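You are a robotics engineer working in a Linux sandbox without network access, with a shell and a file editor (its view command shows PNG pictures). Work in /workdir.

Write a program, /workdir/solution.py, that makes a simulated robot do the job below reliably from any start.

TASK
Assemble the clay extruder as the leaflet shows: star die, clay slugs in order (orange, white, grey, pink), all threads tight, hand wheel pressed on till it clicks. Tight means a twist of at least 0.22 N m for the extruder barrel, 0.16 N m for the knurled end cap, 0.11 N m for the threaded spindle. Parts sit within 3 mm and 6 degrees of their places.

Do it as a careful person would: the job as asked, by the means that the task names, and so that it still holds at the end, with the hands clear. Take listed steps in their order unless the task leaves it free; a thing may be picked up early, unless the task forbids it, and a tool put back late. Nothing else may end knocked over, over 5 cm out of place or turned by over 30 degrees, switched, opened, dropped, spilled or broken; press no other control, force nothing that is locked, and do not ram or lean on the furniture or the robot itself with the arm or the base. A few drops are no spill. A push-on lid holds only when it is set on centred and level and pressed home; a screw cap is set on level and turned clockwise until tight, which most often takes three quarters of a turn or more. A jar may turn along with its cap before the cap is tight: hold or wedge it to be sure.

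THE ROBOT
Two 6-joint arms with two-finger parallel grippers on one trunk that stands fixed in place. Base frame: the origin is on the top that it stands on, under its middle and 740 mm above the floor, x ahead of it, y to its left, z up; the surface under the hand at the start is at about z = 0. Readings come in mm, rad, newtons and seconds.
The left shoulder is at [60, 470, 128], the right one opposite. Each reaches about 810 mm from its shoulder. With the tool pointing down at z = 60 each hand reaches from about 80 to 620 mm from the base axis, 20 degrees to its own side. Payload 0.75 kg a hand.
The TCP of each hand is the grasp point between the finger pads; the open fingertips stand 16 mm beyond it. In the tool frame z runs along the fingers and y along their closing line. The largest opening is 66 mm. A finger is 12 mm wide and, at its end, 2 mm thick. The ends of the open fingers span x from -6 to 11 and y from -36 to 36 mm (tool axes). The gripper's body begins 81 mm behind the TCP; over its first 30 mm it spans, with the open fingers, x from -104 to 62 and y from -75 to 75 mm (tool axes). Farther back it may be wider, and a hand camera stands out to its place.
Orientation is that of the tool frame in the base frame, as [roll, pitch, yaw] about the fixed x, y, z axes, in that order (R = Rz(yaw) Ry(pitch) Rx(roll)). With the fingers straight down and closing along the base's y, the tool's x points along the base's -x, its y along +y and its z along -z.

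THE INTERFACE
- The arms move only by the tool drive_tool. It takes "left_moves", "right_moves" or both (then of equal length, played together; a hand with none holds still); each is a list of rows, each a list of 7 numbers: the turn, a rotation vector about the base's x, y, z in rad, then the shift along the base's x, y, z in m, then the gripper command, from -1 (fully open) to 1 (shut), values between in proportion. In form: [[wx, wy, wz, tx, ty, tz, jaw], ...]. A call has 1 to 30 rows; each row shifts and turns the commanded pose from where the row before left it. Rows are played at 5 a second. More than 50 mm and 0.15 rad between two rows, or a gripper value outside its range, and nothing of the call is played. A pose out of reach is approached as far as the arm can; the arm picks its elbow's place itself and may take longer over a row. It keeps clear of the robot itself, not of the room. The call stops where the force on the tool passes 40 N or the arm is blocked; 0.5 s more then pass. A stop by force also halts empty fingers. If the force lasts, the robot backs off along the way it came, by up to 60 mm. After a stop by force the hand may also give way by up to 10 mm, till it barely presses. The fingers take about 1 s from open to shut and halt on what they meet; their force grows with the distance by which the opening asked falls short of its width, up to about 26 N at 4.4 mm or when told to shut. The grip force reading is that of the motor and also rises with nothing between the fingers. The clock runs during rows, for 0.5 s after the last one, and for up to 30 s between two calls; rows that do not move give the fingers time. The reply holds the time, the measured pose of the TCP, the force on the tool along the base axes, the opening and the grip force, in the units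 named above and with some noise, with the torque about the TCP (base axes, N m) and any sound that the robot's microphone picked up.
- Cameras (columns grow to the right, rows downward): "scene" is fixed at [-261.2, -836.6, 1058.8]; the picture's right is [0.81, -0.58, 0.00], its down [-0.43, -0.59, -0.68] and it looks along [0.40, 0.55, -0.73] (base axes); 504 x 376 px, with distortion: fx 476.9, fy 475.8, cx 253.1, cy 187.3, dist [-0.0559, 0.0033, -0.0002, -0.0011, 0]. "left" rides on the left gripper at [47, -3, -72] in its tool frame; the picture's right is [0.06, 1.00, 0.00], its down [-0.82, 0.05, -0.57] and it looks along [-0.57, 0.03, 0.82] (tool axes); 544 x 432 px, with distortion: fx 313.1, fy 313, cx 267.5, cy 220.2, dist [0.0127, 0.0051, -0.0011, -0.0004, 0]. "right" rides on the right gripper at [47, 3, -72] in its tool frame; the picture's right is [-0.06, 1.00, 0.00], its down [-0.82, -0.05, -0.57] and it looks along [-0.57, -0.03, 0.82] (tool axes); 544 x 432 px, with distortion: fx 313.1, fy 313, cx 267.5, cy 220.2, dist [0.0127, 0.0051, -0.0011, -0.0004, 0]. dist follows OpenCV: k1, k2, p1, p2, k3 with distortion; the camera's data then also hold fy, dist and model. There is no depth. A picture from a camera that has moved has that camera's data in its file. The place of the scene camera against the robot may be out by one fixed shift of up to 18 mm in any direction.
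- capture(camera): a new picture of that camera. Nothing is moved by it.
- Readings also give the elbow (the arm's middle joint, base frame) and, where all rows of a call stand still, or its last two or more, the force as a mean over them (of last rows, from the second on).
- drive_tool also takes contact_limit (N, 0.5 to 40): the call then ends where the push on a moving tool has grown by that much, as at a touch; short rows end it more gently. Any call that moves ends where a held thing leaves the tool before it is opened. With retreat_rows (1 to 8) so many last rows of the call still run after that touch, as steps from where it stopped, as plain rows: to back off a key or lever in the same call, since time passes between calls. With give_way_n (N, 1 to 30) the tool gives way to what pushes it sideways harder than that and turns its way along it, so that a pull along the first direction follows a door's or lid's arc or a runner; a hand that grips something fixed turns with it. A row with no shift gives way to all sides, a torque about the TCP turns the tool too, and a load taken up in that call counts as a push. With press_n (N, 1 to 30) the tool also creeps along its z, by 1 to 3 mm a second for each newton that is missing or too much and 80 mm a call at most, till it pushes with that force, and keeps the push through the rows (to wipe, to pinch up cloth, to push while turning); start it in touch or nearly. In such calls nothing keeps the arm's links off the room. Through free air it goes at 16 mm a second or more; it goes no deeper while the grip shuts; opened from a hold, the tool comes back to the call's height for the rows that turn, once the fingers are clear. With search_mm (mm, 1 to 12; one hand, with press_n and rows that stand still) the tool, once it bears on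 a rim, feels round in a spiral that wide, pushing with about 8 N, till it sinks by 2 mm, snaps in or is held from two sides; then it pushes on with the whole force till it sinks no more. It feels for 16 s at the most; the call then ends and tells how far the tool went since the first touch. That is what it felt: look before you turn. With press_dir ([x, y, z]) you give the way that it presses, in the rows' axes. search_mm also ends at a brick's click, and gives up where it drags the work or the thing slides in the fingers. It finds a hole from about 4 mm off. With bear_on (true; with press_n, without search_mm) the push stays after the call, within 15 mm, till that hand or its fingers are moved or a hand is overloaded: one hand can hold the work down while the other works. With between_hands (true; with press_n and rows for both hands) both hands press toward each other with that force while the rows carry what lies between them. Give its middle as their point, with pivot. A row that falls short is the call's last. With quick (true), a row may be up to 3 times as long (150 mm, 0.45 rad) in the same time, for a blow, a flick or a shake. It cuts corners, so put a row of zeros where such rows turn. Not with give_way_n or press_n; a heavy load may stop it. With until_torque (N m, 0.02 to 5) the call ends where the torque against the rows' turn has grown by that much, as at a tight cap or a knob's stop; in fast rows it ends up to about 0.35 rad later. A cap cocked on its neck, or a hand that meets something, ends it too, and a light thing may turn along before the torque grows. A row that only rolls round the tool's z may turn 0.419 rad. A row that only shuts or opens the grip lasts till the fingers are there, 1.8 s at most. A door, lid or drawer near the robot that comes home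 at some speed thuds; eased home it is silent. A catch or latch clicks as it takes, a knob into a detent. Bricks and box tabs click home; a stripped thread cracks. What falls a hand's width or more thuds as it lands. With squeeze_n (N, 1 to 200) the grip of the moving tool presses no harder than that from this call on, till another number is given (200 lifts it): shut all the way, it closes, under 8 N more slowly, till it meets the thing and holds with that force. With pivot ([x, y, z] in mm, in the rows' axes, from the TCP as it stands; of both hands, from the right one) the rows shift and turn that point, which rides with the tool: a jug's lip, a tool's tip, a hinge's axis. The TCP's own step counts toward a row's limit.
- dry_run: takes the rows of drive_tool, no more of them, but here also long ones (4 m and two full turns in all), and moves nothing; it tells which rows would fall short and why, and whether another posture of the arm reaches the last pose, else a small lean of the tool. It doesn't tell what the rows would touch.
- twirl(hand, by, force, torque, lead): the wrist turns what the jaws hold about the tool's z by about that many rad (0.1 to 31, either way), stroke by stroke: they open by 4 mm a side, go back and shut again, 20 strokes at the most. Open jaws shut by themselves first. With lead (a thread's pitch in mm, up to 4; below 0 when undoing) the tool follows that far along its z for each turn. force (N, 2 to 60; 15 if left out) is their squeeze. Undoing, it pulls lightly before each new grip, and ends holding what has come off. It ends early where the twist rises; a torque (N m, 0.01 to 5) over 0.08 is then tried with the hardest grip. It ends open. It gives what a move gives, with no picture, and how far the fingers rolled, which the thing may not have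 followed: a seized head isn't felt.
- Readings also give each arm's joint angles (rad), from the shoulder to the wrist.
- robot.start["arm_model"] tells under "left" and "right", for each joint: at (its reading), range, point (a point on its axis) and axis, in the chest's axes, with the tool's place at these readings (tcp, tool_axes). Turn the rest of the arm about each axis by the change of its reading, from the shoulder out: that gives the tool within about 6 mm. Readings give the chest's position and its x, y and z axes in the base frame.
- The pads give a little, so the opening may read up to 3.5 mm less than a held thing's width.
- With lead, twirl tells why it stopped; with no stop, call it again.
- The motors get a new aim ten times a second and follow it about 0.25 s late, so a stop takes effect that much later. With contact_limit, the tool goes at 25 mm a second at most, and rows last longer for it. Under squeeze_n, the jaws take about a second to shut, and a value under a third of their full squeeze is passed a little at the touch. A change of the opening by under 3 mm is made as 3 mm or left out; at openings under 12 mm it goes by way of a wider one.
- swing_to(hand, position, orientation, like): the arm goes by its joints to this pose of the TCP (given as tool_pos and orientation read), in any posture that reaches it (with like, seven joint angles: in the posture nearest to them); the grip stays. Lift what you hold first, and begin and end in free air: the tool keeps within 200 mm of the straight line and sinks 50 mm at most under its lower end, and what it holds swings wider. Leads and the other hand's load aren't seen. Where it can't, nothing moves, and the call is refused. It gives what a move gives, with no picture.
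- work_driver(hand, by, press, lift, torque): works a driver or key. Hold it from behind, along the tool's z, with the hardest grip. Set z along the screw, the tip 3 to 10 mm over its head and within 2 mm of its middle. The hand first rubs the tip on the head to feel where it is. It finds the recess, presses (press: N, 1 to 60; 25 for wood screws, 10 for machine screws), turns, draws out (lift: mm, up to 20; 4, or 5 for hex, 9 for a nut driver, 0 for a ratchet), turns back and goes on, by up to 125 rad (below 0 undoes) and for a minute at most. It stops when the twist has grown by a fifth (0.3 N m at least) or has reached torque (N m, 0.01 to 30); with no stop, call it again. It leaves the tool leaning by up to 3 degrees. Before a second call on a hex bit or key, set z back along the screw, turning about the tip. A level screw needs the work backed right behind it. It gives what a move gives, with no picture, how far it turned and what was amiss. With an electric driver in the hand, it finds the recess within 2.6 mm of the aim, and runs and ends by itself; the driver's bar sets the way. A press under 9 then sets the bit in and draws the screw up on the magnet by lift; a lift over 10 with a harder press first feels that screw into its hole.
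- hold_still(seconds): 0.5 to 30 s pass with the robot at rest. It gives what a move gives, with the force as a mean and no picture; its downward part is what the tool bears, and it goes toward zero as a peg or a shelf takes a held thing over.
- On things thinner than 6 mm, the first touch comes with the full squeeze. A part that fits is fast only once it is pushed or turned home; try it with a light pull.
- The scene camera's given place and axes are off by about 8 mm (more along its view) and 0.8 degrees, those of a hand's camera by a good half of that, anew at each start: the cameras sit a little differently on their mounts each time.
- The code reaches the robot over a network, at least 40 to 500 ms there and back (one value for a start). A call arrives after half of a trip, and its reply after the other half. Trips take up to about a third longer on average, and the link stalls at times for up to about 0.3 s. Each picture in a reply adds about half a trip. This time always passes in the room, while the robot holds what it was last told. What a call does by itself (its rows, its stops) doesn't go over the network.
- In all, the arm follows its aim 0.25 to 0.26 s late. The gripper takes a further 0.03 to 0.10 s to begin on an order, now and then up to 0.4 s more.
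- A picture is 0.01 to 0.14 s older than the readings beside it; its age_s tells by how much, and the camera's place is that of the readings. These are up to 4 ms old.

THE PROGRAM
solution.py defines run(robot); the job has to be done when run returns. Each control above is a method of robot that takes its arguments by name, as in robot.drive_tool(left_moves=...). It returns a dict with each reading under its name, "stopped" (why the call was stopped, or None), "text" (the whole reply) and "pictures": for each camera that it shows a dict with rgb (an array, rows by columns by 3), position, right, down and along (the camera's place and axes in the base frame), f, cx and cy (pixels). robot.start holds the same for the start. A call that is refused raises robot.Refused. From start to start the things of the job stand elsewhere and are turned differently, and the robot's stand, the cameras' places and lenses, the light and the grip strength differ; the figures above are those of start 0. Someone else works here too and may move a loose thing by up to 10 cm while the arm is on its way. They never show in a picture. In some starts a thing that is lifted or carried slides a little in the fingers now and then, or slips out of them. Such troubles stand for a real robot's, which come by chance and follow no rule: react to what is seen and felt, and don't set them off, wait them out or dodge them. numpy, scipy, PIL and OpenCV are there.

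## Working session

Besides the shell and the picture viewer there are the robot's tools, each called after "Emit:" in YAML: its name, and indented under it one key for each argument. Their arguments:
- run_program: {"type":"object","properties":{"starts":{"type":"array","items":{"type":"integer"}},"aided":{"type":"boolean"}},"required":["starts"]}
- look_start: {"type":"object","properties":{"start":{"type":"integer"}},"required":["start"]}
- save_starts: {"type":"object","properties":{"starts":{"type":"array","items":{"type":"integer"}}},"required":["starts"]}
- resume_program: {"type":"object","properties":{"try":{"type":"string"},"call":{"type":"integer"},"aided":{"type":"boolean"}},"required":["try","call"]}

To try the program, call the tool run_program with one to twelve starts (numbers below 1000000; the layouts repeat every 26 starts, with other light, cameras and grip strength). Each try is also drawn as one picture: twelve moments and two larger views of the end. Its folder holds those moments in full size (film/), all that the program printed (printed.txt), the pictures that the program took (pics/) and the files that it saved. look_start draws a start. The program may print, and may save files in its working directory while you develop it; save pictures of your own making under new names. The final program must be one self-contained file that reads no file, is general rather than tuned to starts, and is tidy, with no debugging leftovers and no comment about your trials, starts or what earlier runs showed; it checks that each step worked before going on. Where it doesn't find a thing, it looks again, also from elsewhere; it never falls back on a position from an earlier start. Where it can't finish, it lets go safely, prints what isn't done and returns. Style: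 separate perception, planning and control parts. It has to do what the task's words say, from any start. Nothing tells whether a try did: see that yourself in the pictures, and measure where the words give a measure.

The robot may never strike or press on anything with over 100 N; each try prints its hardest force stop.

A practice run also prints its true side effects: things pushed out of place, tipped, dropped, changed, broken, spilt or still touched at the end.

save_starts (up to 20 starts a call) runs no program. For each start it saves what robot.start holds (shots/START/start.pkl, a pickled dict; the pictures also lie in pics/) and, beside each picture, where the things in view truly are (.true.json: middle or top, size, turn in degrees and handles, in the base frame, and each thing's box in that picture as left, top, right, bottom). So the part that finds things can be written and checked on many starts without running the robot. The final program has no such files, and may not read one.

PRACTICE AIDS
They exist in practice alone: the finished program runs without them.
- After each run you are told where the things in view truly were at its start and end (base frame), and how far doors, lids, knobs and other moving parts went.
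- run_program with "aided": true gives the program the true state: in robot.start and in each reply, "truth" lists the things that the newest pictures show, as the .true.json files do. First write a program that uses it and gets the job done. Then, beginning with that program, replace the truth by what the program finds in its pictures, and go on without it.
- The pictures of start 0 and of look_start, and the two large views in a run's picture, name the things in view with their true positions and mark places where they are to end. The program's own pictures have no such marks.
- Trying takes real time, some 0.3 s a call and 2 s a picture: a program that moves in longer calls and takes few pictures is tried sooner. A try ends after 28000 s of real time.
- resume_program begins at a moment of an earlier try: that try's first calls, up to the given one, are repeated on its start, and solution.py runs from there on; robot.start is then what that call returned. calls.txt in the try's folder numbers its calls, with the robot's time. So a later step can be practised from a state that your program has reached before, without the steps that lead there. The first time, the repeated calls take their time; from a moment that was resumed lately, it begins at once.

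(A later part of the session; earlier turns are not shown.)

```bash
cd /workdir/dev && grep -n "TROUBLE\|CHECKPOINT\|relay\|set down\|grey" ../runs/052_start63/log.txt | cut -c1-220 | head -70
```

```text
1:FOUND shift 0 stand q0.56 !! at [345.  63.  31.]; block q0.94 !! at [ 439. -269.   30.]; holder q0.79 !! at [292. 158.  27.]; cap q0.82 !! at [ 472. -107.   20.]; star die q0.85 !! at [217.  66.  13.]; orange slug q0.7
2:CHECKPOINT s01 call 34 t 34.1 cpu 29 04:46:35
5:relay holder tool [292.7 157.2  46.1] tilt 0.0 yaw 120.0 held [ 1.5  0.  37. ] tilt 0.0 yaw 180.0 66.0
13:set down holder standing [130. -20.   0.] tilt 0.0 yaw -74.9 [129.9 -18.8  35.8] tilt 1.1 yaw 105.0
19:relay white slug tool [ 320.4 -156.5   29.6] tilt 0.0 yaw -132.0 held [ 1.5  0.  20.5] tilt 0.0 yaw 180.0 51
26:set down white slug standing [ 350. -280.    9.] tilt 0.0 yaw 29.9 [ 349.6 -280.4   29.9] tilt 1.1 yaw -150.0
47:CHECKPOINT s02 call 87 t 204.6 cpu 33 04:48:34
53:TROUBLE seat the die holder the fingers closed to 0 mm, which is not the width of the holder 
54:FOUND shift 0 stand q0.56 !! at [ 299. -155.   31.]; block q0.94 !! at [ 439. -271.   30.]; holder q0.77 !! at [ 73. -42.  18.]; cap q0.81 !! at [ 472. -109.   20.]; star die q0.73 !! at [216.  65.  13.]; orange slug 
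55:relay holder tool [ 76.8 -44.6  29.1] tilt 22.0 yaw 144.0 held [-6.4  0.  28.2] tilt 22.0 yaw 180.0 66.0
63:set down holder standing [130. -20.   0.] tilt 0.0 yaw -74.9 [131.1 -24.3  31.5] tilt 21.6 yaw 105.0
73:TROUBLE seat the die holder the holder slipped out of the right hand 
74:FOUND shift 0 stand q0.50 !! at [ 299. -155.   31.]; block q1.04 !! at [ 439. -271.   31.]; holder MISSING; cap q0.90 !! at [ 472. -109.   20.]; star die q0.88 !! at [216.  64.  13.]; orange slug q0.70 !! at [ 273. -2
93:CHECKPOINT s03 call 243 t 559.5 cpu 99 04:54:10
111:CHECKPOINT s04 call 262 t 596.8 cpu 100 04:54:47
113:relay barrel tool [442.8  -7.   31.6] tilt 35.2 yaw 92.0 held [-46.1   0.   39.4] tilt 55.0 yaw 180.0 58
120:set down barrel standing [130.  -0.   0.] tilt 0.0 yaw 0.1 [136.2  -0.1  59.5] tilt 55.0 yaw 179.9
155:set down barrel as held [ 110.5 -158.5   95.5] tilt 1.9 yaw 1.5 [ 110.  -158.7   85.5] tilt 0.0 yaw -105.0
160:relay barrel tool [ 112.2 -155.1   37.7] tilt 36.9 yaw -106.5 held [ 37.4   0.  -44.1] tilt 35.0 yaw 0.0 58
166:set down barrel lying [133.2 -98.6  17.1] tilt 90.0 yaw -29.3 [ 104.4 -150.    22.3] tilt 55.1 yaw 59.5
170:relay barrel tool [ 100.2 -154.7   19.5] tilt 35.0 yaw 61.1 held [52.1  0.  39.4] tilt 55.0 yaw 180.0 58
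177:set down barrel standing [170. -60.   0.] tilt 0.0 yaw -164.9 [174.7 -58.8  64.1] tilt 54.9 yaw 14.9
180:TROUBLE screw the barrel tight the barrel slipped out of the right hand 
181:FOUND shift 0 stand q0.50 !! at [ 300. -156.   31.]; block q0.93 !! at [ 439. -271.   30.]; cap q0.83 !! at [ 472. -109.   20.]; orange slug q0.61 !! at [ 273. -274.   17.]; pink slug q0.76 !! at [ 470. -184.   16.];
182:relay barrel tool [209.8 -34.6  31.6] tilt 35.5 yaw -157.4 held [-46.1   0.   39.4] tilt 55.0 yaw 180.0 46
188:set down barrel standing [130.   0.   0.] tilt 0.0 yaw -0.4 [135.9  -0.   60.6] tilt 54.8 yaw -180.0
224:TROUBLE screw the barrel tight the barrel slipped out of the right hand 
225:FOUND shift 0 stand q0.50 !! at [ 299. -153.   31.]; block q0.99 !! at [ 439. -271.   31.]; cap q0.86 !! at [ 473. -109.   20.]; orange slug q0.71 !! at [ 273. -274.   17.]; pink slug q0.62 !! at [ 491. -196.   17.];
226:relay barrel tool [ 476.1 -159.1   38.4] tilt 0.6 yaw -117.5 held [73.  0. 13.] tilt 90.0 yaw 180.0 58
233:set down barrel lying [  85.8 -119.2   17.1] tilt 90.0 yaw 30.7 [ 123.2 -181.8   28.4] tilt 2.9 yaw 120.0
237:relay barrel tool [ 115.3 -170.7   22.9] tilt 35.0 yaw -58.8 held [-46.1   0.   39.4] tilt 55.0 yaw 180.0 58
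240:relay barrel tool [ 115.2 -172.6   22.8] tilt 34.9 yaw -56.8 held [-46.1   0.   39.4] tilt 55.0 yaw 180.0 58
247:set down barrel standing [170. -60.   0.] tilt 0.0 yaw -134.8 [166.2 -64.   60.4] tilt 55.6 yaw 44.7
256:TROUBLE screw the barrel tight the barrel slipped out of the right hand 
257:FOUND shift 0 stand q0.50 !! at [ 297. -153.   31.]; block q0.86 !! at [ 439. -273.   30.]; cap q0.87 !! at [ 473. -109.   20.]; orange slug q0.74 !! at [ 273. -274.   17.]; pink slug q0.80 !! at [ 491. -196.   16.];
291:set down barrel as held [ 110.6 -160.    95.2] tilt 0.7 yaw 2.6 [ 110.  -159.7   84.2] tilt 0.0 yaw -105.0
296:relay barrel tool [ 112.2 -154.8   37.6] tilt 35.2 yaw -105.0 held [ 37.4   0.  -44.1] tilt 35.0 yaw 0.0 58
302:set down barrel lying [133.3 -98.6  17.1] tilt 90.0 yaw -29.3 [ 104.3 -149.1   22. ] tilt 55.1 yaw 59.5
306:relay barrel tool [ 100.2 -155.5   19.5] tilt 35.0 yaw 61.2 held [52.1  0.  39.4] tilt 55.0 yaw 180.0 58
312:set down barrel standing [170. -60.   0.] tilt 0.0 yaw -164.9 [172.8 -59.2  64.9] tilt 54.9 yaw 14.7
352:CHECKPOINT s05 call 697 t 1633.0 cpu 151 05:09:41
372:CHECKPOINT s06 call 717 t 1680.1 cpu 152 05:10:09
390:CHECKPOINT s07 call 735 t 1714.3 cpu 153 05:10:34
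392:relay grey slug tool [199.2  16.8  26.9] tilt 8.3 yaw 179.6 held [-0.2  0.  20.9] tilt 22.0 yaw 180.0 51
393:hover grey slug left [190.9  18.   77.5] tilt 7.9 yaw 179.2 seen [200.   15.8  -0.3] tilt 0.0 yaw 0.0 moved [-2.39 -0.98 -6.61] q 0.53 
394:TROUBLE put the grey slug in no hand can take the grey slug where it lies 
395:FOUND shift 0 stand q0.50 !! at [ 300. -156.   31.]; block q0.94 !! at [ 439. -273.   30.]; cap q0.82 !! at [ 473. -108.   20.]; pink slug q0.76 !! at [ 491. -195.   16.]; wheel q1.15 !! at [407. 333.  19.]; square d
396:relay grey slug tool [198.6  17.1  26.8] tilt 7.9 yaw 179.6 held [-0.2  0.  20.9] tilt 22.0 yaw 180.0 51
397:hover grey slug left [189.6  17.1  80.8] tilt 7.4 yaw 179.3 seen [199.8  15.9  -0.3] tilt 0.0 yaw 0.0 moved [-1.9  -1.11 -6.43] q 0.50 
398:TROUBLE put the grey slug in no hand can take the grey slug where it lies 
399:FOUND shift 0 stand q0.50 !! at [ 300. -153.   31.]; block q1.05 !! at [ 439. -273.   30.]; cap q0.92 !! at [ 473. -109.   20.]; pink slug q0.72 !! at [ 491. -196.   17.]; wheel q1.12 !! at [407. 333.  19.]; square d
400:relay grey slug tool [199.2  16.9  27. ] tilt 6.7 yaw 179.6 held [-0.2  0.  20.9] tilt 22.0 yaw 180.0 51
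401:hover grey slug left [191.7  15.2  82.7] tilt 6.4 yaw 179.5 seen [199.4  15.7  -0.3] tilt 0.0 yaw 0.0 moved [-2.37 -1.2  -6.58] q 0.54 
402:TROUBLE put the grey slug in no hand can take the grey slug where it lies 
403:FOUND shift 0 stand q0.50 !! at [ 300. -153.   31.]; block q0.84 !! at [ 438. -273.   31.]; cap q0.82 !! at [ 473. -109.   20.]; pink slug q0.76 !! at [ 490. -196.   17.]; wheel q1.17 !! at [407. 333.  19.]; square d
404:relay grey slug tool [199.   16.8  26.8] tilt 7.7 yaw 179.6 held [-0.2  0.  20.9] tilt 22.0 yaw 180.0 51
405:hover grey slug left [191.9  15.8  82.2] tilt 7.6 yaw 179.5 seen [200.1  15.9  -0.3] tilt 0.0 yaw 0.0 moved [-1.86 -0.83 -6.4 ] q 0.55 
406:TROUBLE put the grey slug in no hand can take the grey slug where it lies 
407:FOUND shift 0 stand q0.50 !! at [ 298. -156.   31.]; block q0.94 !! at [ 439. -273.   30.]; cap q0.83 !! at [ 473. -109.   20.]; pink slug q0.79 !! at [ 491. -196.   16.]; wheel q1.18 !! at [407. 333.  18.]; square d
408:relay grey slug tool [198.8  16.7  26.9] tilt 7.3 yaw 179.6 held [-0.2  0.  20.9] tilt 22.0 yaw 180.0 51
409:hover grey slug left [190.7  16.4  81.4] tilt 7.1 yaw 179.4 seen [199.6  15.9  -0.3] tilt 0.0 yaw 0.0 moved [-1.99 -0.87 -6.54] q 0.52 
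410:TROUBLE put the grey slug in no hand can take the grey slug where it lies 
```

```bash
cd /workdir/dev && cat src/60_plan.py
```

```text
# ======================================================================================
# Planning: room to move
# ======================================================================================

HOVER = 55.0  # the hand looks at a thing from so far back along its approach
MOST_LEAN = 58 * DEG
WIDE_BOARD = box((-169, 169), (-444, 444), (0, 9))  # the board with a margin for the fingers
POST = [cylinder(53, 0, 72), cylinder(36, 72, 132), Solid(np.vstack([ring(25, 120), ring(25, 580) - [170, 0, 0]]))]
ARM_FOOT = [Solid(np.vstack([ring(110, 0, 8), ring(110, 15, 8)]) @ rot_z(np.pi / 8)), cylinder(70, 15, 75), cylinder(60, 75, 170)]


@lru_cache
def hand_spheres(opening):
    """Spheres (x, y, z, radius) that cover the fingers, gripper and camera, in the tool frame."""
    spheres = []
    for back in (0, 7, 15, 25, 37, 50, 65, 80):
        for x, y in itertools.product((-1.5 - 0.37 * back, PAD_X, 9 + 0.19 * back), (0.1 * back, 2 + 0.46 * back)):
            spheres += [(x, side * (opening / 2 + y), FINGERTIP - back, 0) for side in (1, -1)]
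    spheres += itertools.product(np.linspace(-97, 55, 9), np.linspace(-68, 68, 8), (-88, -108), [11])
    spheres += [(50, -12, -80, 24), (50, 12, -80, 24), (0, 0, -140, 55), (0, 0, -190, 45)]
    return np.array(spheres, float)


def load_spheres(name, held):
    """Points about a held part, in the tool frame."""
    part = PARTS[name]
    points = np.vstack([ring(part.width / 2, z, 8) for z in np.linspace(0, part.height, 2 + int(part.height / 25))])
    return np.c_[apply(held, points), np.zeros(len(points))]


class Scene:
    """Where the things are believed to be, and what else stands on the table."""

    def __init__(self):
        self.poses = {}
        self.clutter = np.zeros((0, 3))  # points on things that are no part of the job
        self.assembled = {}  # the parts that are on the stand, and how far above their seats
        self.reserved = np.zeros((0, 3))  # x, y and radius of discs where nothing is to be set down
        self.ruled_out = []  # names and places where the fingers found nothing
        self.ends_known = {}  # parts with like ends, of which it has turned out which is the foot, and their last axes
        self.quality = {}  #DEV

    def middle(self, name):
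        return apply(self.poses[name], [0, 0, height_of(name) / 2])

    def top(self, name):
        return apply(self.poses[name], [0, 0, height_of(name)])

    def seat(self, name):
        return shifted(self.poses["stand"], PARTS[name].seat * UP)

    def mount(self, name, above=0.0):
        """Notes that a part is on the stand, so far above its seat."""
        self.assembled[name] = above
        self.poses[name] = shifted(self.seat(name), above * UP)

    def remove(self, name):
        """Notes that a part has left its place, and tells where that was."""
        self.assembled.pop(name, None)
        if name in self.ends_known:
            self.ends_known[name] = self.poses[name][:3, 2]
        return self.poses.pop(name)

    def move(self, name, T):
        """Notes a thing's new pose; the whole extruder goes with any of its parts."""
        if name in self.assembled:
            name, T = "stand", shifted(self.poses["stand"], (T - self.poses[name])[:3, 3] * [1, 1, 0])
        self.poses[name] = shifted(T, (self.level(T[:3, 3]) - T[2, 3]) * UP)
        for part, above in self.assembled.items():
            self.mount(part, above)

    def loose(self):
        return [name for name in TINTS if name not in self.assembled]

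    def inside(self, under, point):
        """How far a point lies inside the outline of the board, the block or the stand's plate."""
        return float((SHAPES[under][0].high[:2] - np.abs(apply(inverse(self.poses[under]), point)[..., :2])).min())

    def way_off(self, under, point):
        """The level direction that leads over the nearest edge of the board or the stand's plate."""
        local = apply(inverse(self.poses[under]), point)[:2]
        axis = (SHAPES[under][0].high[:2] - np.abs(local)).argmin()
        return self.poses[under][:3, axis] * np.sign(local[axis])

    def level(self, point, name=None):
        """The height at which a thing rests over a point."""
        for under in ("stand", "block", "board") if name in PARTS else ("board",):
            if under in self.poses and self.inside(under, point) > 0:
                return self.poses[under][2, 3] + SHAPES[under][0].high[2]
        return 0.0

    def bodies(self, ignore=()):
        things = [(SHAPES[name], T) for name, T in self.poses.items() if name not in (*ignore, "board")]
        return things + [(POST, pose())] + [(ARM_FOOT, pose([60, y, 0])) for y in (-470, 470)]

    def gaps(self, spheres, ignore=()):
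        """The least distance of some spheres from the things, and from the table or board."""
        centres, radii = spheres[:, :3], spheres[:, 3]
        to_things = 50.0
        for shape, T in self.bodies(ignore):
            local = (centres - T[:3, 3]) @ T[:3, :3]
            for solid in shape:
                near = np.maximum(solid.low - local, local - solid.high).max(1) - radii < to_things
                if near.any():
                    to_things = min(to_things, (solid.distance(local[near]) - radii[near]).min())
        low = centres[:, 2] - radii < 100
        if len(self.clutter) and low.any():
            to_things = min(to_things, (cdist(centres[low], self.clutter).min(1) - radii[low]).min())
        heights = centres[:, 2]
        if "board" in self.poses:
            heights = np.minimum(heights, WIDE_BOARD.distance(apply(inverse(self.poses["board"]), centres)))
        return to_things, (heights - radii).min()

    def room(self, kin, q, spheres, ignore=()):
        """Gaps of an arm in some posture, with spheres that ride on its tool."""
        elbow, wrist, tool = kin.chain(q)
        forearm = np.c_[np.linspace(wrist, elbow, 8), np.full(8, 38.0)]
        return self.gaps(np.vstack([np.c_[apply(tool, spheres[:, :3]), spheres[:, 3]], forearm]), ignore)


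def backed_off(T, distance):
    return shifted(T, -distance * T[:3, 2])


def raised(q, angle):
    """A posture with the arm swung up about the shoulder and the hand kept as it points."""
    return q + angle * np.array([0, -1, 0, 0, np.cos(q[3]), 0])


def plan_route(scene, kin, start, goal, spheres):
    """Postures that lead from start to goal through free air, with more room the farther from both."""
    def margin(q):
        return min(scene.room(kin, q, spheres))

    def free(path, wanted):
        for a, b in zip([start, *path], path):
            for q in np.linspace(a, b, 2 + int(np.abs(b - a) @ [500, 500, 400, 150, 200, 60] / 22))[1:]:
                here = kin.tool(q)[:3, 3]
                needed = min(wanted, *(gap - 1 + wanted * np.linalg.norm(here - end) / 120 for end, gap in ends))
                if kin.ease(q) < min(0.0, kin.ease(start), kin.ease(goal)) - 0.04 or margin(q) < needed:
                    return False
        return True

    def hub(q, radius, height):
        return kin.joints(kin.around_shoulder(q[0], radius, height))

    ends = [(kin.tool(q)[:3, 3], margin(q)) for q in (start, goal)]
    if ends[1][1] < 0:
        raise Trouble("there is no room for the hand where it has to go")
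    lifts = sorted(itertools.product((0, 0.1, 0.22, 0.36), repeat=2), key=sum)
    paths = [[raised(start, a), raised(goal, b), goal] for a, b in lifts]
    for (radius, height), (a, b) in itertools.product(((260, 280), (200, 330), (300, 370)), lifts[::3]):
        paths.append([raised(start, a), hub(start, radius, height), hub(goal, radius, height), raised(goal, b), goal])
    for wanted, path in itertools.product((22, 8), paths):
        if free(path, wanted):
            return path
    raise Trouble("no free way was found for the hand")


def outlooks(scene, kin, point, distance=290.0):
    """Up to three tool poses from which a hand's camera sees a point and what lies about it."""
    sight = kin.mount[:3, 3] + distance * unit(np.array([-0.4, 0, 1]))
    spheres = hand_spheres(FULL_OPENING)
    for turn in (0, 50, -50):
        for lean in (-15, 0, 15, 30):
            R = pointing_down(kin.bearing(point)[0] + turn * DEG, lean * DEG)
            T = pose(point - R @ sight, R)
            if kin.reaches(T) and min(scene.room(kin, kin.joints(T), spheres)) > 15:
                yield T
                break


# ======================================================================================
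# Planning: grasps and places
# ======================================================================================

SINKING = 1.0  # a part ends so much deeper in the fingers than they were aimed
SPINS = np.arange(0, 360, 15) * DEG
# The ways to set a part down, the best first. A squat part that is let go leaning falls onto its foot.
ATTITUDES = ("standing", "leaning", "lying", "as held")


@dataclass
class Grasp:
    kin: Kinematics
    tool: np.ndarray  # in the base frame
    held: np.ndarray  # the part in the tool frame
    opening: float


def opening_for(name):
    return min(PARTS[name].width + 16, FULL_OPENING)


def hold_from_above(name, x=PAD_X / 2):
    return pose([x, 0, FINGERTIP + PARTS[name].tips], rot_y(np.pi))


def held_squarely(name, held):
    miss = np.abs(held - hold_from_above(name))[:3, 3]
    return angle_between(held[:3, 2], -UP) < 6 * DEG and miss[0] < 4.5 and miss[2] < 3


def width_in_pads(name, held):
    return SHAFT if name == "spindle" and apply(inverse(held), 8 * UP)[2] < 72 else PARTS[name].width


@cache
def holds(name):
    """Ways to hold a part: its pose in the tool frame and how poor the hold is."""
    ways = [(hold_from_above(name), 0.0)]
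    for slant in np.array([12, 22, 32, 45, 55, 65, 78, 90, 125, 135, 145]) * DEG:
        for way, (rank, height), depth in itertools.product((1, -1), enumerate(PARTS[name].side_holds), (5, 10, 13)):
            held = pose([PAD_X, 0, depth], rot_y(np.pi + way * slant)) @ pose([0, 0, -height])
            hand = apply(inverse(held), hand_spheres(width_in_pads(name, held))[:, :3])
            if name != "spindle" or height > 72 or SHAPES[name][1].distance(hand).min() > 5:
                ways.append((held, 0.3 * rank + 0.1 * (depth - 5)))
    return ways


def lean_of(tool):
    return angle_between(tool[:3, 2], -UP)


def strain(kin, q):
    """How awkward a posture is."""
    return 0.25 * abs(q[5]) + 0.4 * abs(q[3]) + 3 * max(0.0, 0.25 - kin.ease(q))


def least_gap(scene, kin, tool, spheres, ignore, back):
    """The least gap while the hand comes in along a line, or None where that cannot be done."""
    least = 50.0
    for share in (0, 0.35, 1):
        q = kin.joints(shifted(tool, share * back))
        if kin.ease(q) <= 0:
            return None
        to_things, to_table = scene.room(kin, q, spheres, ignore)
        if to_things < 3 or to_table < 1.5:
            return None
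        least = min(least, to_things)
    return least


def find_grasps(scene, kins, name, ways):
    """Yields the grasps with which these arms can take a part in some of its holds, the best first."""
    part, queue = PARTS[name], []
    ends = [scene.poses[name]]
    if part.either_way_up and name not in scene.ends_known and not on_end(ends[0]):
        ends.append(upended(name, ends[0]))
    spun_ends = [T @ pose(R=rot_z(spin * DEG)) for T in ends for spin in range(0, 360, 12)]
    for held, poor in ways:
        for tool in np.array(spun_ends) @ inverse(held):
            for kin in kins if lean_of(tool) < MOST_LEAN else ():
                q = kin.joints(tool)
                for spare in (24, 12) if kin.ease(q) > 0 else ():
                    opening = min(width_in_pads(name, held) + spare, FULL_OPENING)
                    cost = poor + lean_of(tool) + 3 * abs(tool[2, 1]) + strain(kin, q) + 0.05 * (24 - spare)
                    heapq.heappush(queue, (cost, len(queue), False, Grasp(kin, tool, held, opening)))
    while queue:
        cost, number, checked, grasp = heapq.heappop(queue)
        if checked:
            yield grasp
            continue
        gap = least_gap(scene, grasp.kin, grasp.tool, hand_spheres(grasp.opening), [name], -HOVER * grasp.tool[:3, 2])
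        if gap is not None:
            heapq.heappush(queue, (cost + 0.15 * max(0.0, 12 - gap), number, True, grasp))


def stands_in_block(scene, name):
    return "block" in scene.poses and np.linalg.norm(scene.poses[name][:3, 3] - scene.poses["block"][:3, 3]) < 15


def ready_grasp(scene, kin, name):
    """A grasp with which an arm can take a part straight to the extruder; None if there is none."""
    if tilt_of(scene.poses[name]) > 6 * DEG:
        return None
    return next(find_grasps(scene, [kin], name, [(shifted(hold_from_above(name), SINKING * UP), 0.0)]), None)


def plan_release(scene, kin, name, held, places, ignore=(), rise=30.0):
    """Of some places for a held part, the one that the hand gets to best; None if there is none."""
    spheres = hand_spheres(opening_for(name))
    options = [(place, place @ inverse(held), kin.joints(place @ inverse(held))) for place in places]
    for place, tool, _ in sorted((o for o in options if kin.ease(o[2]) > 0), key=lambda o: strain(kin, o[2])):
        if all(least_gap(scene, kin, tool, spheres, [name, *ignore], back) for back in (rise * UP, -35 * tool[:3, 2])):
            return place
    return None


def at_rest(name, held, attitude):
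    """A held part in one of the ATTITUDES on the ground at the origin, with the hand as upright as can be."""
    R = pointing_down(0) @ held[:3, :3]
    lying = unit(R[:, 2] * [1, 1, 0]) + 0.11 * UP * (name == "spindle")
    axis = {"standing": UP, "leaning": UP + 0.45 * lying, "lying": lying, "as held": R[:, 2]}[attitude]
    T = pose(R=turn_onto(R[:, 2], axis) @ R) @ pose([0, 0, -height_of(name) / 2])
    lowest = min(apply(T, solid.corners)[:, 2].min() for solid in SHAPES[name])
    return shifted(T, -min(lowest, T[2, 3]) * UP)


def free_spots(scene, name, radius, kins):
    """Level places on the board or table with room for a part, the handiest for these arms first."""
    spots = []
    for x, y in itertools.product(np.arange(110, 480, 20.0), np.arange(-440, 450, 20.0)):
        point = np.array([x, y, scene.level([x, y, 0])])
        far = [kin.bearing(point)[1] for kin in kins]
        if max(far) < 600 and abs(scene.inside("board", point)) > radius + 14:
            gap = min([scene.gaps(np.array([[x, y, point[2] + 8, radius]]), [name])[0],
                       *(np.linalg.norm(scene.reserved[:, :2] - point[:2], axis=1) - scene.reserved[:, 2] - radius)])
            if gap > 16:
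                cost = sum(max(0.0, r - 470) + max(0.0, 300 - r) + 0.05 * r for r in far)
                spots.append((cost + 2 * max(0.0, 45 - gap) + max(0.0, 190 - x) + max(0.0, abs(y) - 330), len(spots), point))
    return [point for *_, point in sorted(spots)]


def plan_place(scene, kin, name, held, fitter, attitude):
    """Where an arm can set a held part down so that the fitting arm can go on with it; None if nowhere."""
    part, rest = PARTS[name], at_rest(name, held, attitude)
    tool, spheres = rest @ inverse(held), hand_spheres(opening_for(name))
    drop = max(0.0, 1.6 - (apply(tool, spheres[:, :3])[:, 2] - spheres[:, 3]).min())
    if lean_of(tool) > MOST_LEAN or (drop > 2.5 and attitude != "as held") or (attitude == "leaning" and name in BALANCE):
        return None
    if attitude == "standing" and name == "spindle":
        foot, in_view = apply(scene.poses["block"], BLOCK_FLOOR * UP), held[0, 3] < 15
        return plan_release(scene, kin, name, held, [pose(foot, rot_z(s)) @ rest for s in SPINS if in_view], rise=70.0)
    stands = attitude in ("standing", "leaning")
    radius = part.width / 2 if stands else max(part.width, part.height) / 2
    for point in free_spots(scene, name, radius, (kin, fitter))[:25]:
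        places = [pose(point + drop * UP, rot_z(spin)) @ rest for spin in SPINS]
        if attitude == "lying":  # a part that lies with its foot away from the shoulder is the easiest to stand up
            places = [T for T in places if angle_between(T[:3, 2], (fitter.shoulder - point) * [1, 1, 0]) < 50 * DEG]
        place = plan_release(scene, kin, name, held, places)
        stood = [pose(point, rot_z(spin)) for spin in SPINS]
        if place is not None and (not stands or
                                  plan_release(scene, fitter, name, hold_from_above(name), stood, rise=HOVER) is not None):
            return place
    return None


def plan_relay(scene, kins, fitter, name):
    """A grasp by which a part can be stood up for the fitting arm, or else be laid down for it."""
    for attitude in ATTITUDES[:3]:
        ways = [way for way in holds(name) if lean_of(at_rest(name, way[0], attitude) @ inverse(way[0])) < MOST_LEAN]
        tried = set()
        for grasp in find_grasps(scene, kins, name, ways):
            key = grasp.kin.mirror, grasp.held.tobytes()
            if key not in tried:
                tried.add(key)
                if plan_place(scene, grasp.kin, name, grasp.held, fitter, attitude) is not None:
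                    return grasp
    raise Trouble(f"no hand can take the {name} where it lies")


def plan_side_look(scene, kin, tool, spheres):
    """A tool pose above and beside this one, from where the camera sees past what is held."""
    for rise, aside in ((25, 45), (25, -45), (45, 45), (45, -45)):
        T = shifted(tool, rise * UP + tool[:3, :3] @ [-5, aside, 0])
        if kin.ease(kin.joints(T)) > -0.05 and min(scene.room(kin, kin.joints(T), spheres)) > 10:
            return T
    raise Trouble("there is no room to look at where the part goes")


def plan_peek(scene, kin, point, spheres):
    """A tool pose whose camera looks straight down into an opening."""
    for height, turn in itertools.product((95, 120), (0, 60, -60, 110, -110)):
        R = pointing_down(kin.bearing(point)[0] + turn * DEG, -20 * DEG)
        T = pose(point + height * UP - R @ kin.mount[:3, 3], R)
        if kin.reaches(T) and min(scene.room(kin, kin.joints(T), spheres)) > 8:
            return T
    raise Trouble("there is no room to look into the extruder")


# ======================================================================================
# Planning: the stand's place
# ======================================================================================

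BUILD_REACH = 450.0  # up to here from its shoulder, an arm gets upright over the whole extruder
BLOCK_ROOM = 135.0  # the hand needs so much between extruder and block
POCKET_PLAY = 12.0  # shut fingers go so far in the stand's pocket before they push


def can_build(scene, kin, point, margin=0.0):
    return (280 + margin < kin.bearing(point)[1] < BUILD_REACH - margin and point[0] > 200
            and np.linalg.norm(point[:2] - scene.poses["block"][:2, 3]) > BLOCK_ROOM + margin)


def plan_slide(scene, kin):
    """Where to slide the stand so that an arm can build on it, and the parts that are in the way."""
    stand = scene.poses["stand"]
    plate = apply(stand, SHAPES["stand"][0].corners[::2])
    outlines = {name: apply(T, np.vstack([solid.edges[::3, :3] for solid in SHAPES[name]]))
                for name, T in scene.poses.items() if name not in ("stand", "board", *scene.assembled)}
    outlines["clutter"] = np.vstack([scene.clutter, ring(55, 0)])
    options = []
    for x, y in itertools.product(np.arange(200, 480, 10.0), np.arange(-440, 450, 10.0)):
        goal = np.array([x, y, stand[2, 3]])
        there = plate + goal - stand[:3, 3]
        if can_build(scene, kin, goal, 15) and scene.inside("board", there) > -5:
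            sides = ConvexHull(np.vstack([plate, there])[:, :2]).equations
            gaps = {name: (points[:, :2] @ sides[:, :2].T + sides[:, 2]).max(1).min() for name, points in outlines.items()}
            in_way = [name for name in PARTS if gaps.get(name, np.inf) < 15]
            fixed = min(gap for name, gap in gaps.items() if name not in PARTS)
            cost = (len(in_way) + np.linalg.norm(goal - stand[:3, 3]) / 200 + max(0.0, kin.bearing(goal)[1] - 400) / 50
                    + max(0.0, 30 - fixed) / 10 + max(0.0, 10 - scene.inside("board", there)) / 10)
            if fixed > 10:
                options.append((cost, len(options), goal, sorted(in_way, key=gaps.get, reverse=True)))
    if not options:
        raise Trouble("there is no place within reach that the stand can be slid to")
    return min(options)[2:]


def plan_push(scene, kins, goal):
    """An arm, its pose with shut fingers in the stand's pocket, and how far it can push towards a goal."""
    start = scene.top("stand")
    way = (goal - start) * [1, 1, 0]
    spheres, best = hand_spheres(0), (0.0, None, None)
    for lean, turn, kin in itertools.product((0, 10, 20), (180, 0, 150, -150, 30, -30, 60, -60), kins):
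        first = backed_off(pose(start - 13 * UP, pointing_down(math.atan2(way[1], way[0]) + turn * DEG, lean * DEG)), FINGERTIP)
        share = 0.0
        if least_gap(scene, kin, first, spheres, ["stand"], HOVER * UP):
            while share < 1 and least_gap(scene, kin, shifted(first, (share + 0.125) * way + 25 * unit(way)),
                                          spheres, ["stand"], HOVER * UP):
                share += 0.125
        if share > best[0]:
            best = share, kin, first
    share, kin, first = best
    if kin is None:
        raise Trouble("no hand gets to the stand")
    return kin, first, share * way
```

```bash
cd /workdir/dev && ls ../runs/052_start63/ | grep -i "grey" ; cat a6.py; cat src/50_find.py
```

```text
v109_hover_grey_slug.pkl
v111_hover_grey_slug.pkl
v113_hover_grey_slug.pkl
v115_hover_grey_slug.pkl
v117_hover_grey_slug.pkl
from data import *
ims=[]
for f in sys.argv[2:]:
    l,v,items,t=lv(sys.argv[1]+'/'+f); n,T=items[0]
    uv=visible_outline(SHAPES[n],T,v)[1]; c=apply(T,[0,0,height_of(n)/2]); half=max(30,height_of(n)*.7)
    ims+=[crop(v,c,half,300,text=f+l),crop(v,c,half,300,draw=uv)]
sheet(ims,4)


# ======================================================================================
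# Perception: colours
# ======================================================================================

TINTS = {"stand": "green", "block": "pine", "holder": "blue", "cap": "blue", "star die": "gold", "orange slug": "orange",
         "pink slug": "pink", "wheel": "dark", "square die": "dark", "piston": "dark", "white slug": "pale",
         "grey slug": "pale", "barrel": "steel", "spindle": "steel"}  # the easiest to find come first
PALE_SLUGS = ("white slug", "grey slug")
MAP_STEP = 2.5
MAP_RANGE = (30, 700), (-560, 520)


def ramp(x, low, high):
    return np.clip((x - low) / (high - low), 0, 1)


def against_wood(view):
    """Redness, blueness and lightness of each pixel, as logarithms against the wood about it."""
    if view.colours is None:
        r, g, b = cv2.split(np.log(view.smooth + 6))
        red, blue = r - g, b - g
        warm = (red > 0.08) & (blue < -0.15) & (view.open_area > 0)
        if warm.any():
            red, blue = red - np.median(red[warm]), blue - np.median(blue[warm])
        wood = (np.hypot(red, blue) < 0.06) * view.open_area.astype(np.float32) + 1e-4
        total, count = (cv2.GaussianBlur(cv2.resize(a, None, fx=1 / 8, fy=1 / 8, interpolation=cv2.INTER_AREA), (0, 0), 6)
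                        for a in (g * wood, wood))
        view.colours = cv2.merge([red, blue, g - cv2.resize(total / count, g.shape[::-1])])
    return view.colours


def share_of(tint, colours):
    """How much some colours have of a tint, from 0 to 1."""
    red, blue, light = np.moveaxis(colours, -1, 0)
    cool, green = blue - red, ramp(-red - blue, 0.08, 0.18) * ramp(-red, 0.26, 0.36)
    neutral = ramp(cool, 0.85, 0.7) * (1 - green)
    plain = neutral * ramp(cool, 0.25, 0.42) * ramp(red, -0.04, -0.13)
    return {
        "green": lambda: green,
        "blue": lambda: ramp(cool, 0.7, 0.95) * (1 - green),
        "pink": lambda: ramp(red + blue, 0.17, 0.28) * ramp(blue, 0.2, 0.3) * ramp(cool, 0.7, 0.6),
        "orange": lambda: ramp(red + 0.4 * blue, 0.05, 0.14) * ramp(blue, 0.25, 0.17),
        "gold": lambda: np.maximum(ramp(blue, -0.1, -0.25),
                                   0.7 * ramp(light, 0.2, 0.35) * ramp(red, -0.08, -0.15) * ramp(red + blue, 0.12, 0.02)),
        "dark": lambda: plain * ramp(light, 0.03, -0.12),
        "pale": lambda: plain * ramp(light, -0.08, 0.06),
        "bright": lambda: plain * ramp(light, -0.3, -0.1),
        "steel": lambda: neutral * ramp(cool, 0.1, 0.35),
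        "pine": lambda: ramp(light, 0.15, 0.35) * ramp(np.abs(blue), 0.2, 0.1),
        "shade": lambda: ramp(light, -0.2, -0.5),
        "any": lambda: ramp(np.hypot(red, blue), 0.08, 0.2),
        "odd": lambda: np.maximum(ramp(np.hypot(red, blue), 0.12, 0.25) * ramp(light, 0.1, -0.05),
                                  ramp(np.hypot(red, blue), 0.3, 0.4)),
    }[tint]()


def looks(name, T, eye_height=np.inf):
    """The shape and the tint by which a thing is known.

    From above, an upright barrel mirrors the table, but for its mouth, and an overturned holder shows its bright sole.
    """
    if name == "barrel" and on_end(T) and eye_height > 150:
        return BARREL_MOUTHS[int(T[2, 2] > 0)], "shade"
    if name == "holder" and on_end(T) and T[2, 2] < 0:
        return HOLDER_SOLE, "bright"
    return SHAPES[name], TINTS[name]


def silhouette(shape, T, view):
    mask = np.zeros(view.open_area.shape, np.uint8)
    for solid in shape:
        corners = apply(T, solid.corners)
        if ((corners - view.eye) @ view.camera[:3, 2]).min() < 15:
            corners = np.vstack([corners, apply(T, solid.edges[:, :3])])
            corners = corners[(corners - view.eye) @ view.camera[:3, 2] > 15]
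        if len(corners) > 2:
            cv2.fillConvexPoly(mask, cv2.convexHull(np.round(view.project(corners, distorted=False)).astype(np.int32)), 1)
    return mask


def unexplained(scene, view, ignore=()):
    """The pixels that show neither the robot nor any of the things that have been found."""
    covered = sum(silhouette(shape, T, view) for shape, T in scene.bodies(ignore))
    return view.open_area * (cv2.dilate(covered, np.ones((5, 5))) == 0)


def tint_contrast(name, T, views):
    """How much more of its tint there is within a thing's outline than in a band about it.

    Glare makes any top pale, so burnt-out pixels count only for the pale slugs, whose flanks must have no colour.
    """
    shape, own = looks(name, T, min((view.eye[2] for view in views), default=np.inf))
    areas = [np.zeros((0, 4))], [np.zeros((0, 4))]
    for view in views:
        mask = silhouette(shape, T, view)
        for pixels, area in zip(areas, (cv2.erode(mask, np.ones((3, 3))), cv2.dilate(mask, np.ones((15, 15))) - mask)):
            area = (area & view.open_area) > 0
            pixels.append(np.c_[against_wood(view)[area], view.smooth[area, 1]])

    def contrast(tint):
        means = []
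        for pixels in map(np.vstack, areas):
            weights = np.maximum(ramp(pixels[:, 3], 245, 225), 1.0 if tint in ("pale", "bright") else 0.04)
            means.append(weights @ share_of(tint, pixels[:, :3]) / max(weights.sum(), 1))
        return means[0] - 0.7 * means[1]
    return contrast(own) - (own == "pale") * max(0.0, contrast("pink"), contrast("orange"))


def exposures(views):
    """How bright each picture is against the others (as a logarithm), from the wood that they share."""
    grid = ground_grid((100, 520), (-440, 440), 8.0, BOARD[2]).reshape(-1, 3)
    logs = np.full((len(views), len(grid)), np.nan)
    for row, view in zip(logs, views):
        uv = view.project(grid)
        green, off_wood = sample(view.smooth, uv)[:, 1], np.hypot(*sample(against_wood(view), uv).T[:2])
        good = view.shows(uv) & (green < 240) & (off_wood < 0.15) & (np.linalg.norm(grid - view.eye, axis=1) < 450)
        row[good] = np.log(green[good] + 6)
    each, rows = np.eye(len(views)), [np.r_[np.ones(len(views)), 0]]
    for i, j in itertools.combinations(range(len(views)), 2):
        steps = (logs[i] - logs[j])[np.isfinite(logs[i] - logs[j])]
        if len(steps) > 30:
            rows.append(np.sqrt(len(steps)) * np.r_[each[i] - each[j], np.median(steps)])
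    return dict(zip(views, np.linalg.lstsq(np.array(rows)[:, :-1], np.array(rows)[:, -1], rcond=None)[0]))


def slug_top(T):
    return apply(T, 8 * UP) + np.vstack([ring(radius, 8, 12) for radius in (3, 6)])


def lightness(T, exposure):
    """How light a slug's upper side is, against the wood about it and in itself."""
    clear, burnt = [], []
    for view in best_views(list(exposure), "white slug", T, 8):
        uv = view.project(slug_top(T))
        if view.shows(uv).all():
            green = np.median(sample(view.smooth, uv)[:, 1])
            value = np.median(sample(against_wood(view), uv)[:, 2]) + 2 * (np.log(green + 6) - exposure[view])
            (clear if green < 246 else burnt).append(value)
    return np.median(clear) if clear else max(burnt, default=0.0) + 0.3


def tint_from_above(views, masks, tint, z):
    """A map of the table with a tint's mean over all views at one height, and the views' weight."""
    grid = ground_grid(*MAP_RANGE, MAP_STEP, z)
    total, weights = np.zeros((2, *grid.shape[:2]), np.float32)
    for view, mask in zip(views, masks):
        uv = view.project(grid).astype(np.float32)
        weight = cv2.remap(mask, uv, None, cv2.INTER_NEAREST) * ramp(np.linalg.norm(grid - view.eye, axis=-1), 600, 250)
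        seen = weight > 0
        total[seen] += weight[seen] * share_of(tint, cv2.remap(against_wood(view), uv, None, cv2.INTER_LINEAR)[seen])
        weights += weight
    return grid, total / (weights + 0.05), weights


# ======================================================================================
# Perception: finding the things
# ======================================================================================


def about_middle(name, middle, R):
    return pose(middle, R) @ pose([0, 0, -height_of(name) / 2])


def resting(name, point, R, level):
    """The pose of a thing that is turned by R and touches a level, with its middle over a point."""
    T = about_middle(name, [*point[:2], 0], R)
    lowest = min(apply(T, solid.corners)[:, 2].min() for solid in SHAPES[name])
    return shifted(T, (level - min(lowest, T[2, 3])) * UP)


def lying(yaw, name=None):
    return rot_z(yaw * DEG) @ rot_y((83.5 if name == "spindle" else 90) * DEG)


def laid(scene, name, T):
    """How a long part comes to rest on the board, the table or both, where a pose has it lie."""
    along, slopes = np.linspace(0, height_of(name), 55), np.linspace(-0.4, 0.4, 81)
    floors = np.array([scene.level(apply(T, at * UP), name) + max(
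        solid.high[0] for solid in SHAPES[name] if solid.low[2] <= at <= solid.high[2]) for at in along])
    heights = (floors - slopes[:, None] * (along - BALANCE[name])).max(1)
    R = turn_onto(T[:3, 2], unit(T[:3, 2] * [1, 1, 0]) + slopes[heights.argmin()] * UP) @ T[:3, :3]
    return pose([*apply(T, BALANCE[name] * UP)[:2], heights.min()], R) @ pose(-BALANCE[name] * UP)


def outlines_from_above(name):
    """Sets of orientations in which a thing may rest and looks alike from above, each with the height to look at."""
    if name == "barrel":
        return [([lying(yaw) for yaw in range(0, 180, 6)], 26), ([np.eye(3)], 102)]
    if name == "spindle":
        return [([lying(yaw, name) for yaw in range(0, 360, 5)], 18)]
    if name == "holder":
        return [([np.eye(3)], 36), ([rot_y(np.pi)], 40)]
    turns = [rot_z(yaw * DEG) for yaw in range(0, {"stand": 180, "block": 90}.get(name, 1), 10)]
    return [(turns, {"block": 50, "star die": 14, "square die": 16}.get(name, 23))]


def footprint(name, R):
    """A filter that answers to a thing's outline from above, with nothing like it about."""
    outlines = [apply(about_middle(name, [0, 0, 0], R), solid.corners)[:, :2] / MAP_STEP for solid in SHAPES[name]]
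    half = int(max(np.abs(o).max() for o in outlines)) + 7
    mask = np.zeros((2 * half + 1,) * 2, np.uint8)
    for outline in outlines:
        cv2.fillConvexPoly(mask, cv2.convexHull(np.round(outline[:, ::-1] + half).astype(np.int32)), 1)
    band = cv2.dilate(mask, np.ones((11, 11))) - cv2.dilate(mask, np.ones((3, 3)))
    return (mask / mask.sum() - band / band.sum()).astype(np.float32)


def within_reach(points):
    """Which points of the table lie where a hand can get to."""
    x, y = points[..., 0], np.abs(points[..., 1])
    return (np.hypot(x - 60, y - 470) < 720) & (np.hypot(x, y) > 85) & (x < 645) & (y < 525) & ((x > 180) | (y < 345))


def guesses(scene, name, map_of, tint=None, lower=0):
    """Rough poses where the maps of the table show a thing's outline, in its own tint or another."""
    for turns, height in outlines_from_above(name):
        grid, votes, _ = map_of(tint or looks(name, pose(R=turns[0]))[1], height - lower)
        answers = np.array([cv2.filter2D(votes, -1, footprint(name, R)) for R in turns])
        best = answers.max(0) * within_reach(grid)
        peaks = np.argwhere((best == cv2.dilate(best, np.ones((13, 13)))) & (best > max(0.12, 0.35 * best.max())))
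        for row, col in sorted(peaks, key=lambda p: -best[tuple(p)])[:6]:
            point = grid[row, col].astype(float)
            yield resting(name, point, turns[answers[:, row, col].argmax()], scene.level(point, name))
    if name == "spindle" and "block" in scene.poses:
        yield pose(apply(scene.poses["block"], BLOCK_FLOOR * UP))


def attitudes(scene, name, T, slack):
    """The ways in which a thing may rest near a guess: a pose, how far off it may be, and how likely it is."""
    middle, width = apply(T, [0, 0, height_of(name) / 2]), 2 * max(solid.high[0] for solid in SHAPES[name])
    level = scene.level(middle, name)
    if name not in PARTS:
        yield T, (slack, slack, 0.5, 0, 0, 1.3 * slack * (name != "square die")), 1.0
    elif name in BALANCE and on_end(T):
        yield T, (slack, slack, 0.5, 0, 0, 0), 1.0
    elif name in BALANCE:
        yield laid(scene, name, T), (2.2 * slack, slack, 0.7, 0, 0.7, 4), 1.0
        yield T, (2.2 * slack, slack, 0.6 * slack, 0, 0.8 * slack, 4), 0.8
        if "stand" in scene.poses and scene.inside("stand", middle) > -40:  # it may be propped up on the stand
            yield shifted(T, 9 * UP), (2.2 * slack, slack, 0.8 * slack, 0, slack, 4), 0.8
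            inwards = unit((scene.middle("stand") - middle) * [1, 1, 0])
            for slope, way, rise in itertools.product((0.35, 0.6, 0.9), (1, -1)[:1 + (name == "spindle")], (0, 10)):
                R = turn_onto(UP, way * (inwards + slope * UP))
                yield resting(name, middle, R, scene.poses["stand"][2, 3] + rise), (2 * slack, slack, 3, 0, 5, 9), 0.95
    else:
        yield resting(name, middle, np.eye(3), level), (slack, slack, 0.5, 0, 0, 0), 1.0
        if not PARTS[name].either_way_up:
            yield resting(name, middle, rot_y(np.pi), level), (slack, slack, 0.5, 0, 0, 0), 1.0
        for under in ("board", "stand"):
            if under in scene.poses and abs(scene.inside(under, middle)) < width / 2 + 3:
                low = scene.poses[under][2, 3]
                other = low if level > low + 3 else low + SHAPES[under][0].high[2]
                yield resting(name, middle, np.eye(3), other), (slack, slack, 0.5, 0, 0, 0), 1.0
                for slope in (20, 31, 42):
                    R = turn_onto(np.array([1.0, 0, 0]), scene.way_off(under, middle)) @ rot_y(slope * DEG)
                    yield resting(name, middle, R, low), (slack, slack, 0.7, 1.5, 5, 0), 0.96
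        for yaw in range(0, 180 if PARTS[name].either_way_up else 360, 30) if name != "star die" else ():
            yield resting(name, middle, lying(yaw), level), (slack, slack, 1, 0, 0, 15), 0.85 if name in SLUGS else 0.7


def best_views(views, name, T, count=5):
    """The views that show most of a thing from nearest by."""
    points = apply(T, np.vstack([solid.corners for solid in SHAPES[name]]))

    def merit(view):
        return view.shows(view.project(points)).mean() / np.linalg.norm(points.mean(0) - view.eye)
    return sorted((v for v in views if merit(v) > 0), key=merit, reverse=True)[:count]


def refine(scene, name, guess, views, slack, known=False):
    """Fits a thing that rests within slack mm of a guess, whose tilt may be known: its pose and how well it fits."""
    middle = apply(guess, [0, 0, height_of(name) / 2])
    views, fits = best_views(views, name, guess), []
    others = [(SHAPES[n], T) for n, T in scene.poses.items()
              if n not in (name, "board") and np.linalg.norm(T[:2, 3] - middle[:2]) < 130]
    ways = list(attitudes(scene, name, guess, slack))
    if known:
        ways = [(guess, (*ways[0][1][:3], 0, 0, 4), 1.0)] + [
            (T, spread, likely * (0.95 if T[:3, 2] @ guess[:3, 2] < -0.99 else 0.8)) for T, spread, likely in ways]
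    for T, spread, likely in ways:
        about = pose(apply(T, [0, 0, height_of(name) / 2]), rot_z(math.atan2(T[1, 2], T[0, 2])))
        T, support = fit_shape(SHAPES[name], T, views, spread, others, about, TINTS[name])
        fits.append((support * likely, len(fits), T))
    support, _, T = max(fits)
    return T, support * float(ramp(tint_contrast(name, T, views), 0.0, 0.45))


def find_board(specks, views):
    """The board's pose, roughly from the heights of the table's specks, then from its edges."""
    high = specks[:, 2] > BOARD[2] / 2
    centres = ground_grid((250, 450), (-150, 150), 4.0, 0.0).reshape(-1, 3).astype(float)
    wrong = (np.all(np.abs(specks[:, :2] - centres[:, None, :2]) < BOARD[:2] / 2, axis=2) != high).sum(1)
    return fit_shape(SHAPES["board"], pose(centres[wrong <= wrong.min() + 2].mean(0)), views, (10, 16, 0, 0, 0, 2))[0]


def find_leaflet(views):
    """The leaflet's pose, from the wide pale face behind the board; None if it isn't seen."""
    grid, votes, _ = tint_from_above(views, [view.open_area for view in views], "pale", 3.0)
    width, depth = int(420 / MAP_STEP), int(25 / MAP_STEP)
    step = np.full((2 * depth + 1, width + 2 * depth + 1), -1.0, np.float32)
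    step[depth:, depth:-depth] = 1
    answer = cv2.filter2D(votes, -1, step / (width * depth))
    row, col = np.unravel_index(answer.argmax(), answer.shape)
    if answer[row, col] < 0.2:
        return None
    return fit_shape(SHAPES["leaflet"], pose([*grid[row, col, :2], 0]), views, (6, 10, 0, 0, 0, 3))[0]


def find_group(scene, views, names, also_on=(), least=0.33):
    """Finds things of one tint, the best fits first, where nothing else is known to be."""
    masks = [unexplained(scene, view, also_on) for view in views]
    map_of = cache(partial(tint_from_above, views, masks))
    for way in (None, 0), (None, 13), ("any", 0), (None, -40):  # only its flanks may show the tint, or it may lie high
        fits = [(name, *refine(scene, name, T, views, 5))
                for name in names if name not in scene.poses for T in guesses(scene, name, map_of, *way)]
        scene.fits = getattr(scene, 'fits', []) + fits  #DEV
        for name, T, quality in sorted(fits, key=lambda fit: -fit[2]):
            middle = apply(T, [0, 0, height_of(name) / 2])
            ruled_out = any(n == name and np.linalg.norm(middle - place) < 15 for n, place in scene.ruled_out)
            if quality > least and name not in scene.poses and not ruled_out and scene.gaps(np.r_[middle, 0][None])[0] > 3:
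                scene.poses[name] = T
                scene.quality[name] = quality  #DEV
        least = max(least, 0.4)


def find_things(scene, views, names):
    """Looks for these things in the views and enters those that it finds in the scene."""
    if "stand" in names and scene.assembled:
        bare = Scene()
        bare.poses["board"] = scene.poses["board"]
        find_group(bare, views, ["stand"])
        scene.move("stand", bare.poses.get("stand", scene.poses["stand"]))
        names = [name for name in names if name != "stand"]
    for name in set(names) & set(scene.poses):
        scene.remove(name)
    for _, group in itertools.groupby((n for n in TINTS if n in names), key=lambda n: (TINTS[n], n == "spindle")):
        find_group(scene, views, list(group))
    for name in names:
        if name in PARTS and name not in scene.poses and name != "spindle":  # the stand's label looks like the spindle
            find_group(scene, views, [name], also_on=["stand"], least=0.45)
    for name, axis in scene.ends_known.items():
        if name in names and name in scene.poses and axis @ scene.poses[name][:3, 2] < 0:
            scene.poses[name] = upended(name, scene.poses[name])
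    if set(PALE_SLUGS) <= set(names):  # they can be told apart only side by side
        found = [scene.poses.pop(name) for name in PALE_SLUGS if name in scene.poses]
        if len(found) == 2:
            scene.lights = [lightness(T, exposures(views)) / 3 for T in found]  #DEV
            scene.poses.update(zip(PALE_SLUGS, sorted(found, key=partial(lightness, exposure=exposures(views)), reverse=True)))


def find_clutter(scene, views):
    """Points on whatever else stands on the table."""
    grid, votes, weights = tint_from_above(views, [unexplained(scene, view) for view in views], "odd", 30.0)
    solid = cv2.morphologyEx(((votes > 0.75) & (weights > 0.5)).astype(np.uint8), cv2.MORPH_OPEN, np.ones((7, 7)))
    points = grid[::4, ::4][solid[::4, ::4] > 0].astype(float)
    points = np.array([p for p in points if scene.gaps(np.r_[p, 0][None])[0] > 15]).reshape(-1, 3)
    return np.vstack([points + [0, 0, rise] for rise in (-15, 10, 35)])
```

```bash
cd /workdir/dev && python3 a6.py 052_start63 v109 v111; head -1 ../runs/052_start63/log.txt | tr ';' '\n' | grep -i grey; sed -n 395p ../runs/052_start63/log.txt | tr ';' '\n' | grep -i "grey\|board"
```

```text
 grey slug q0.52 !! at [200.  18.  13.]
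 grey slug q0.60 !! at [198.  17.  13.]
```

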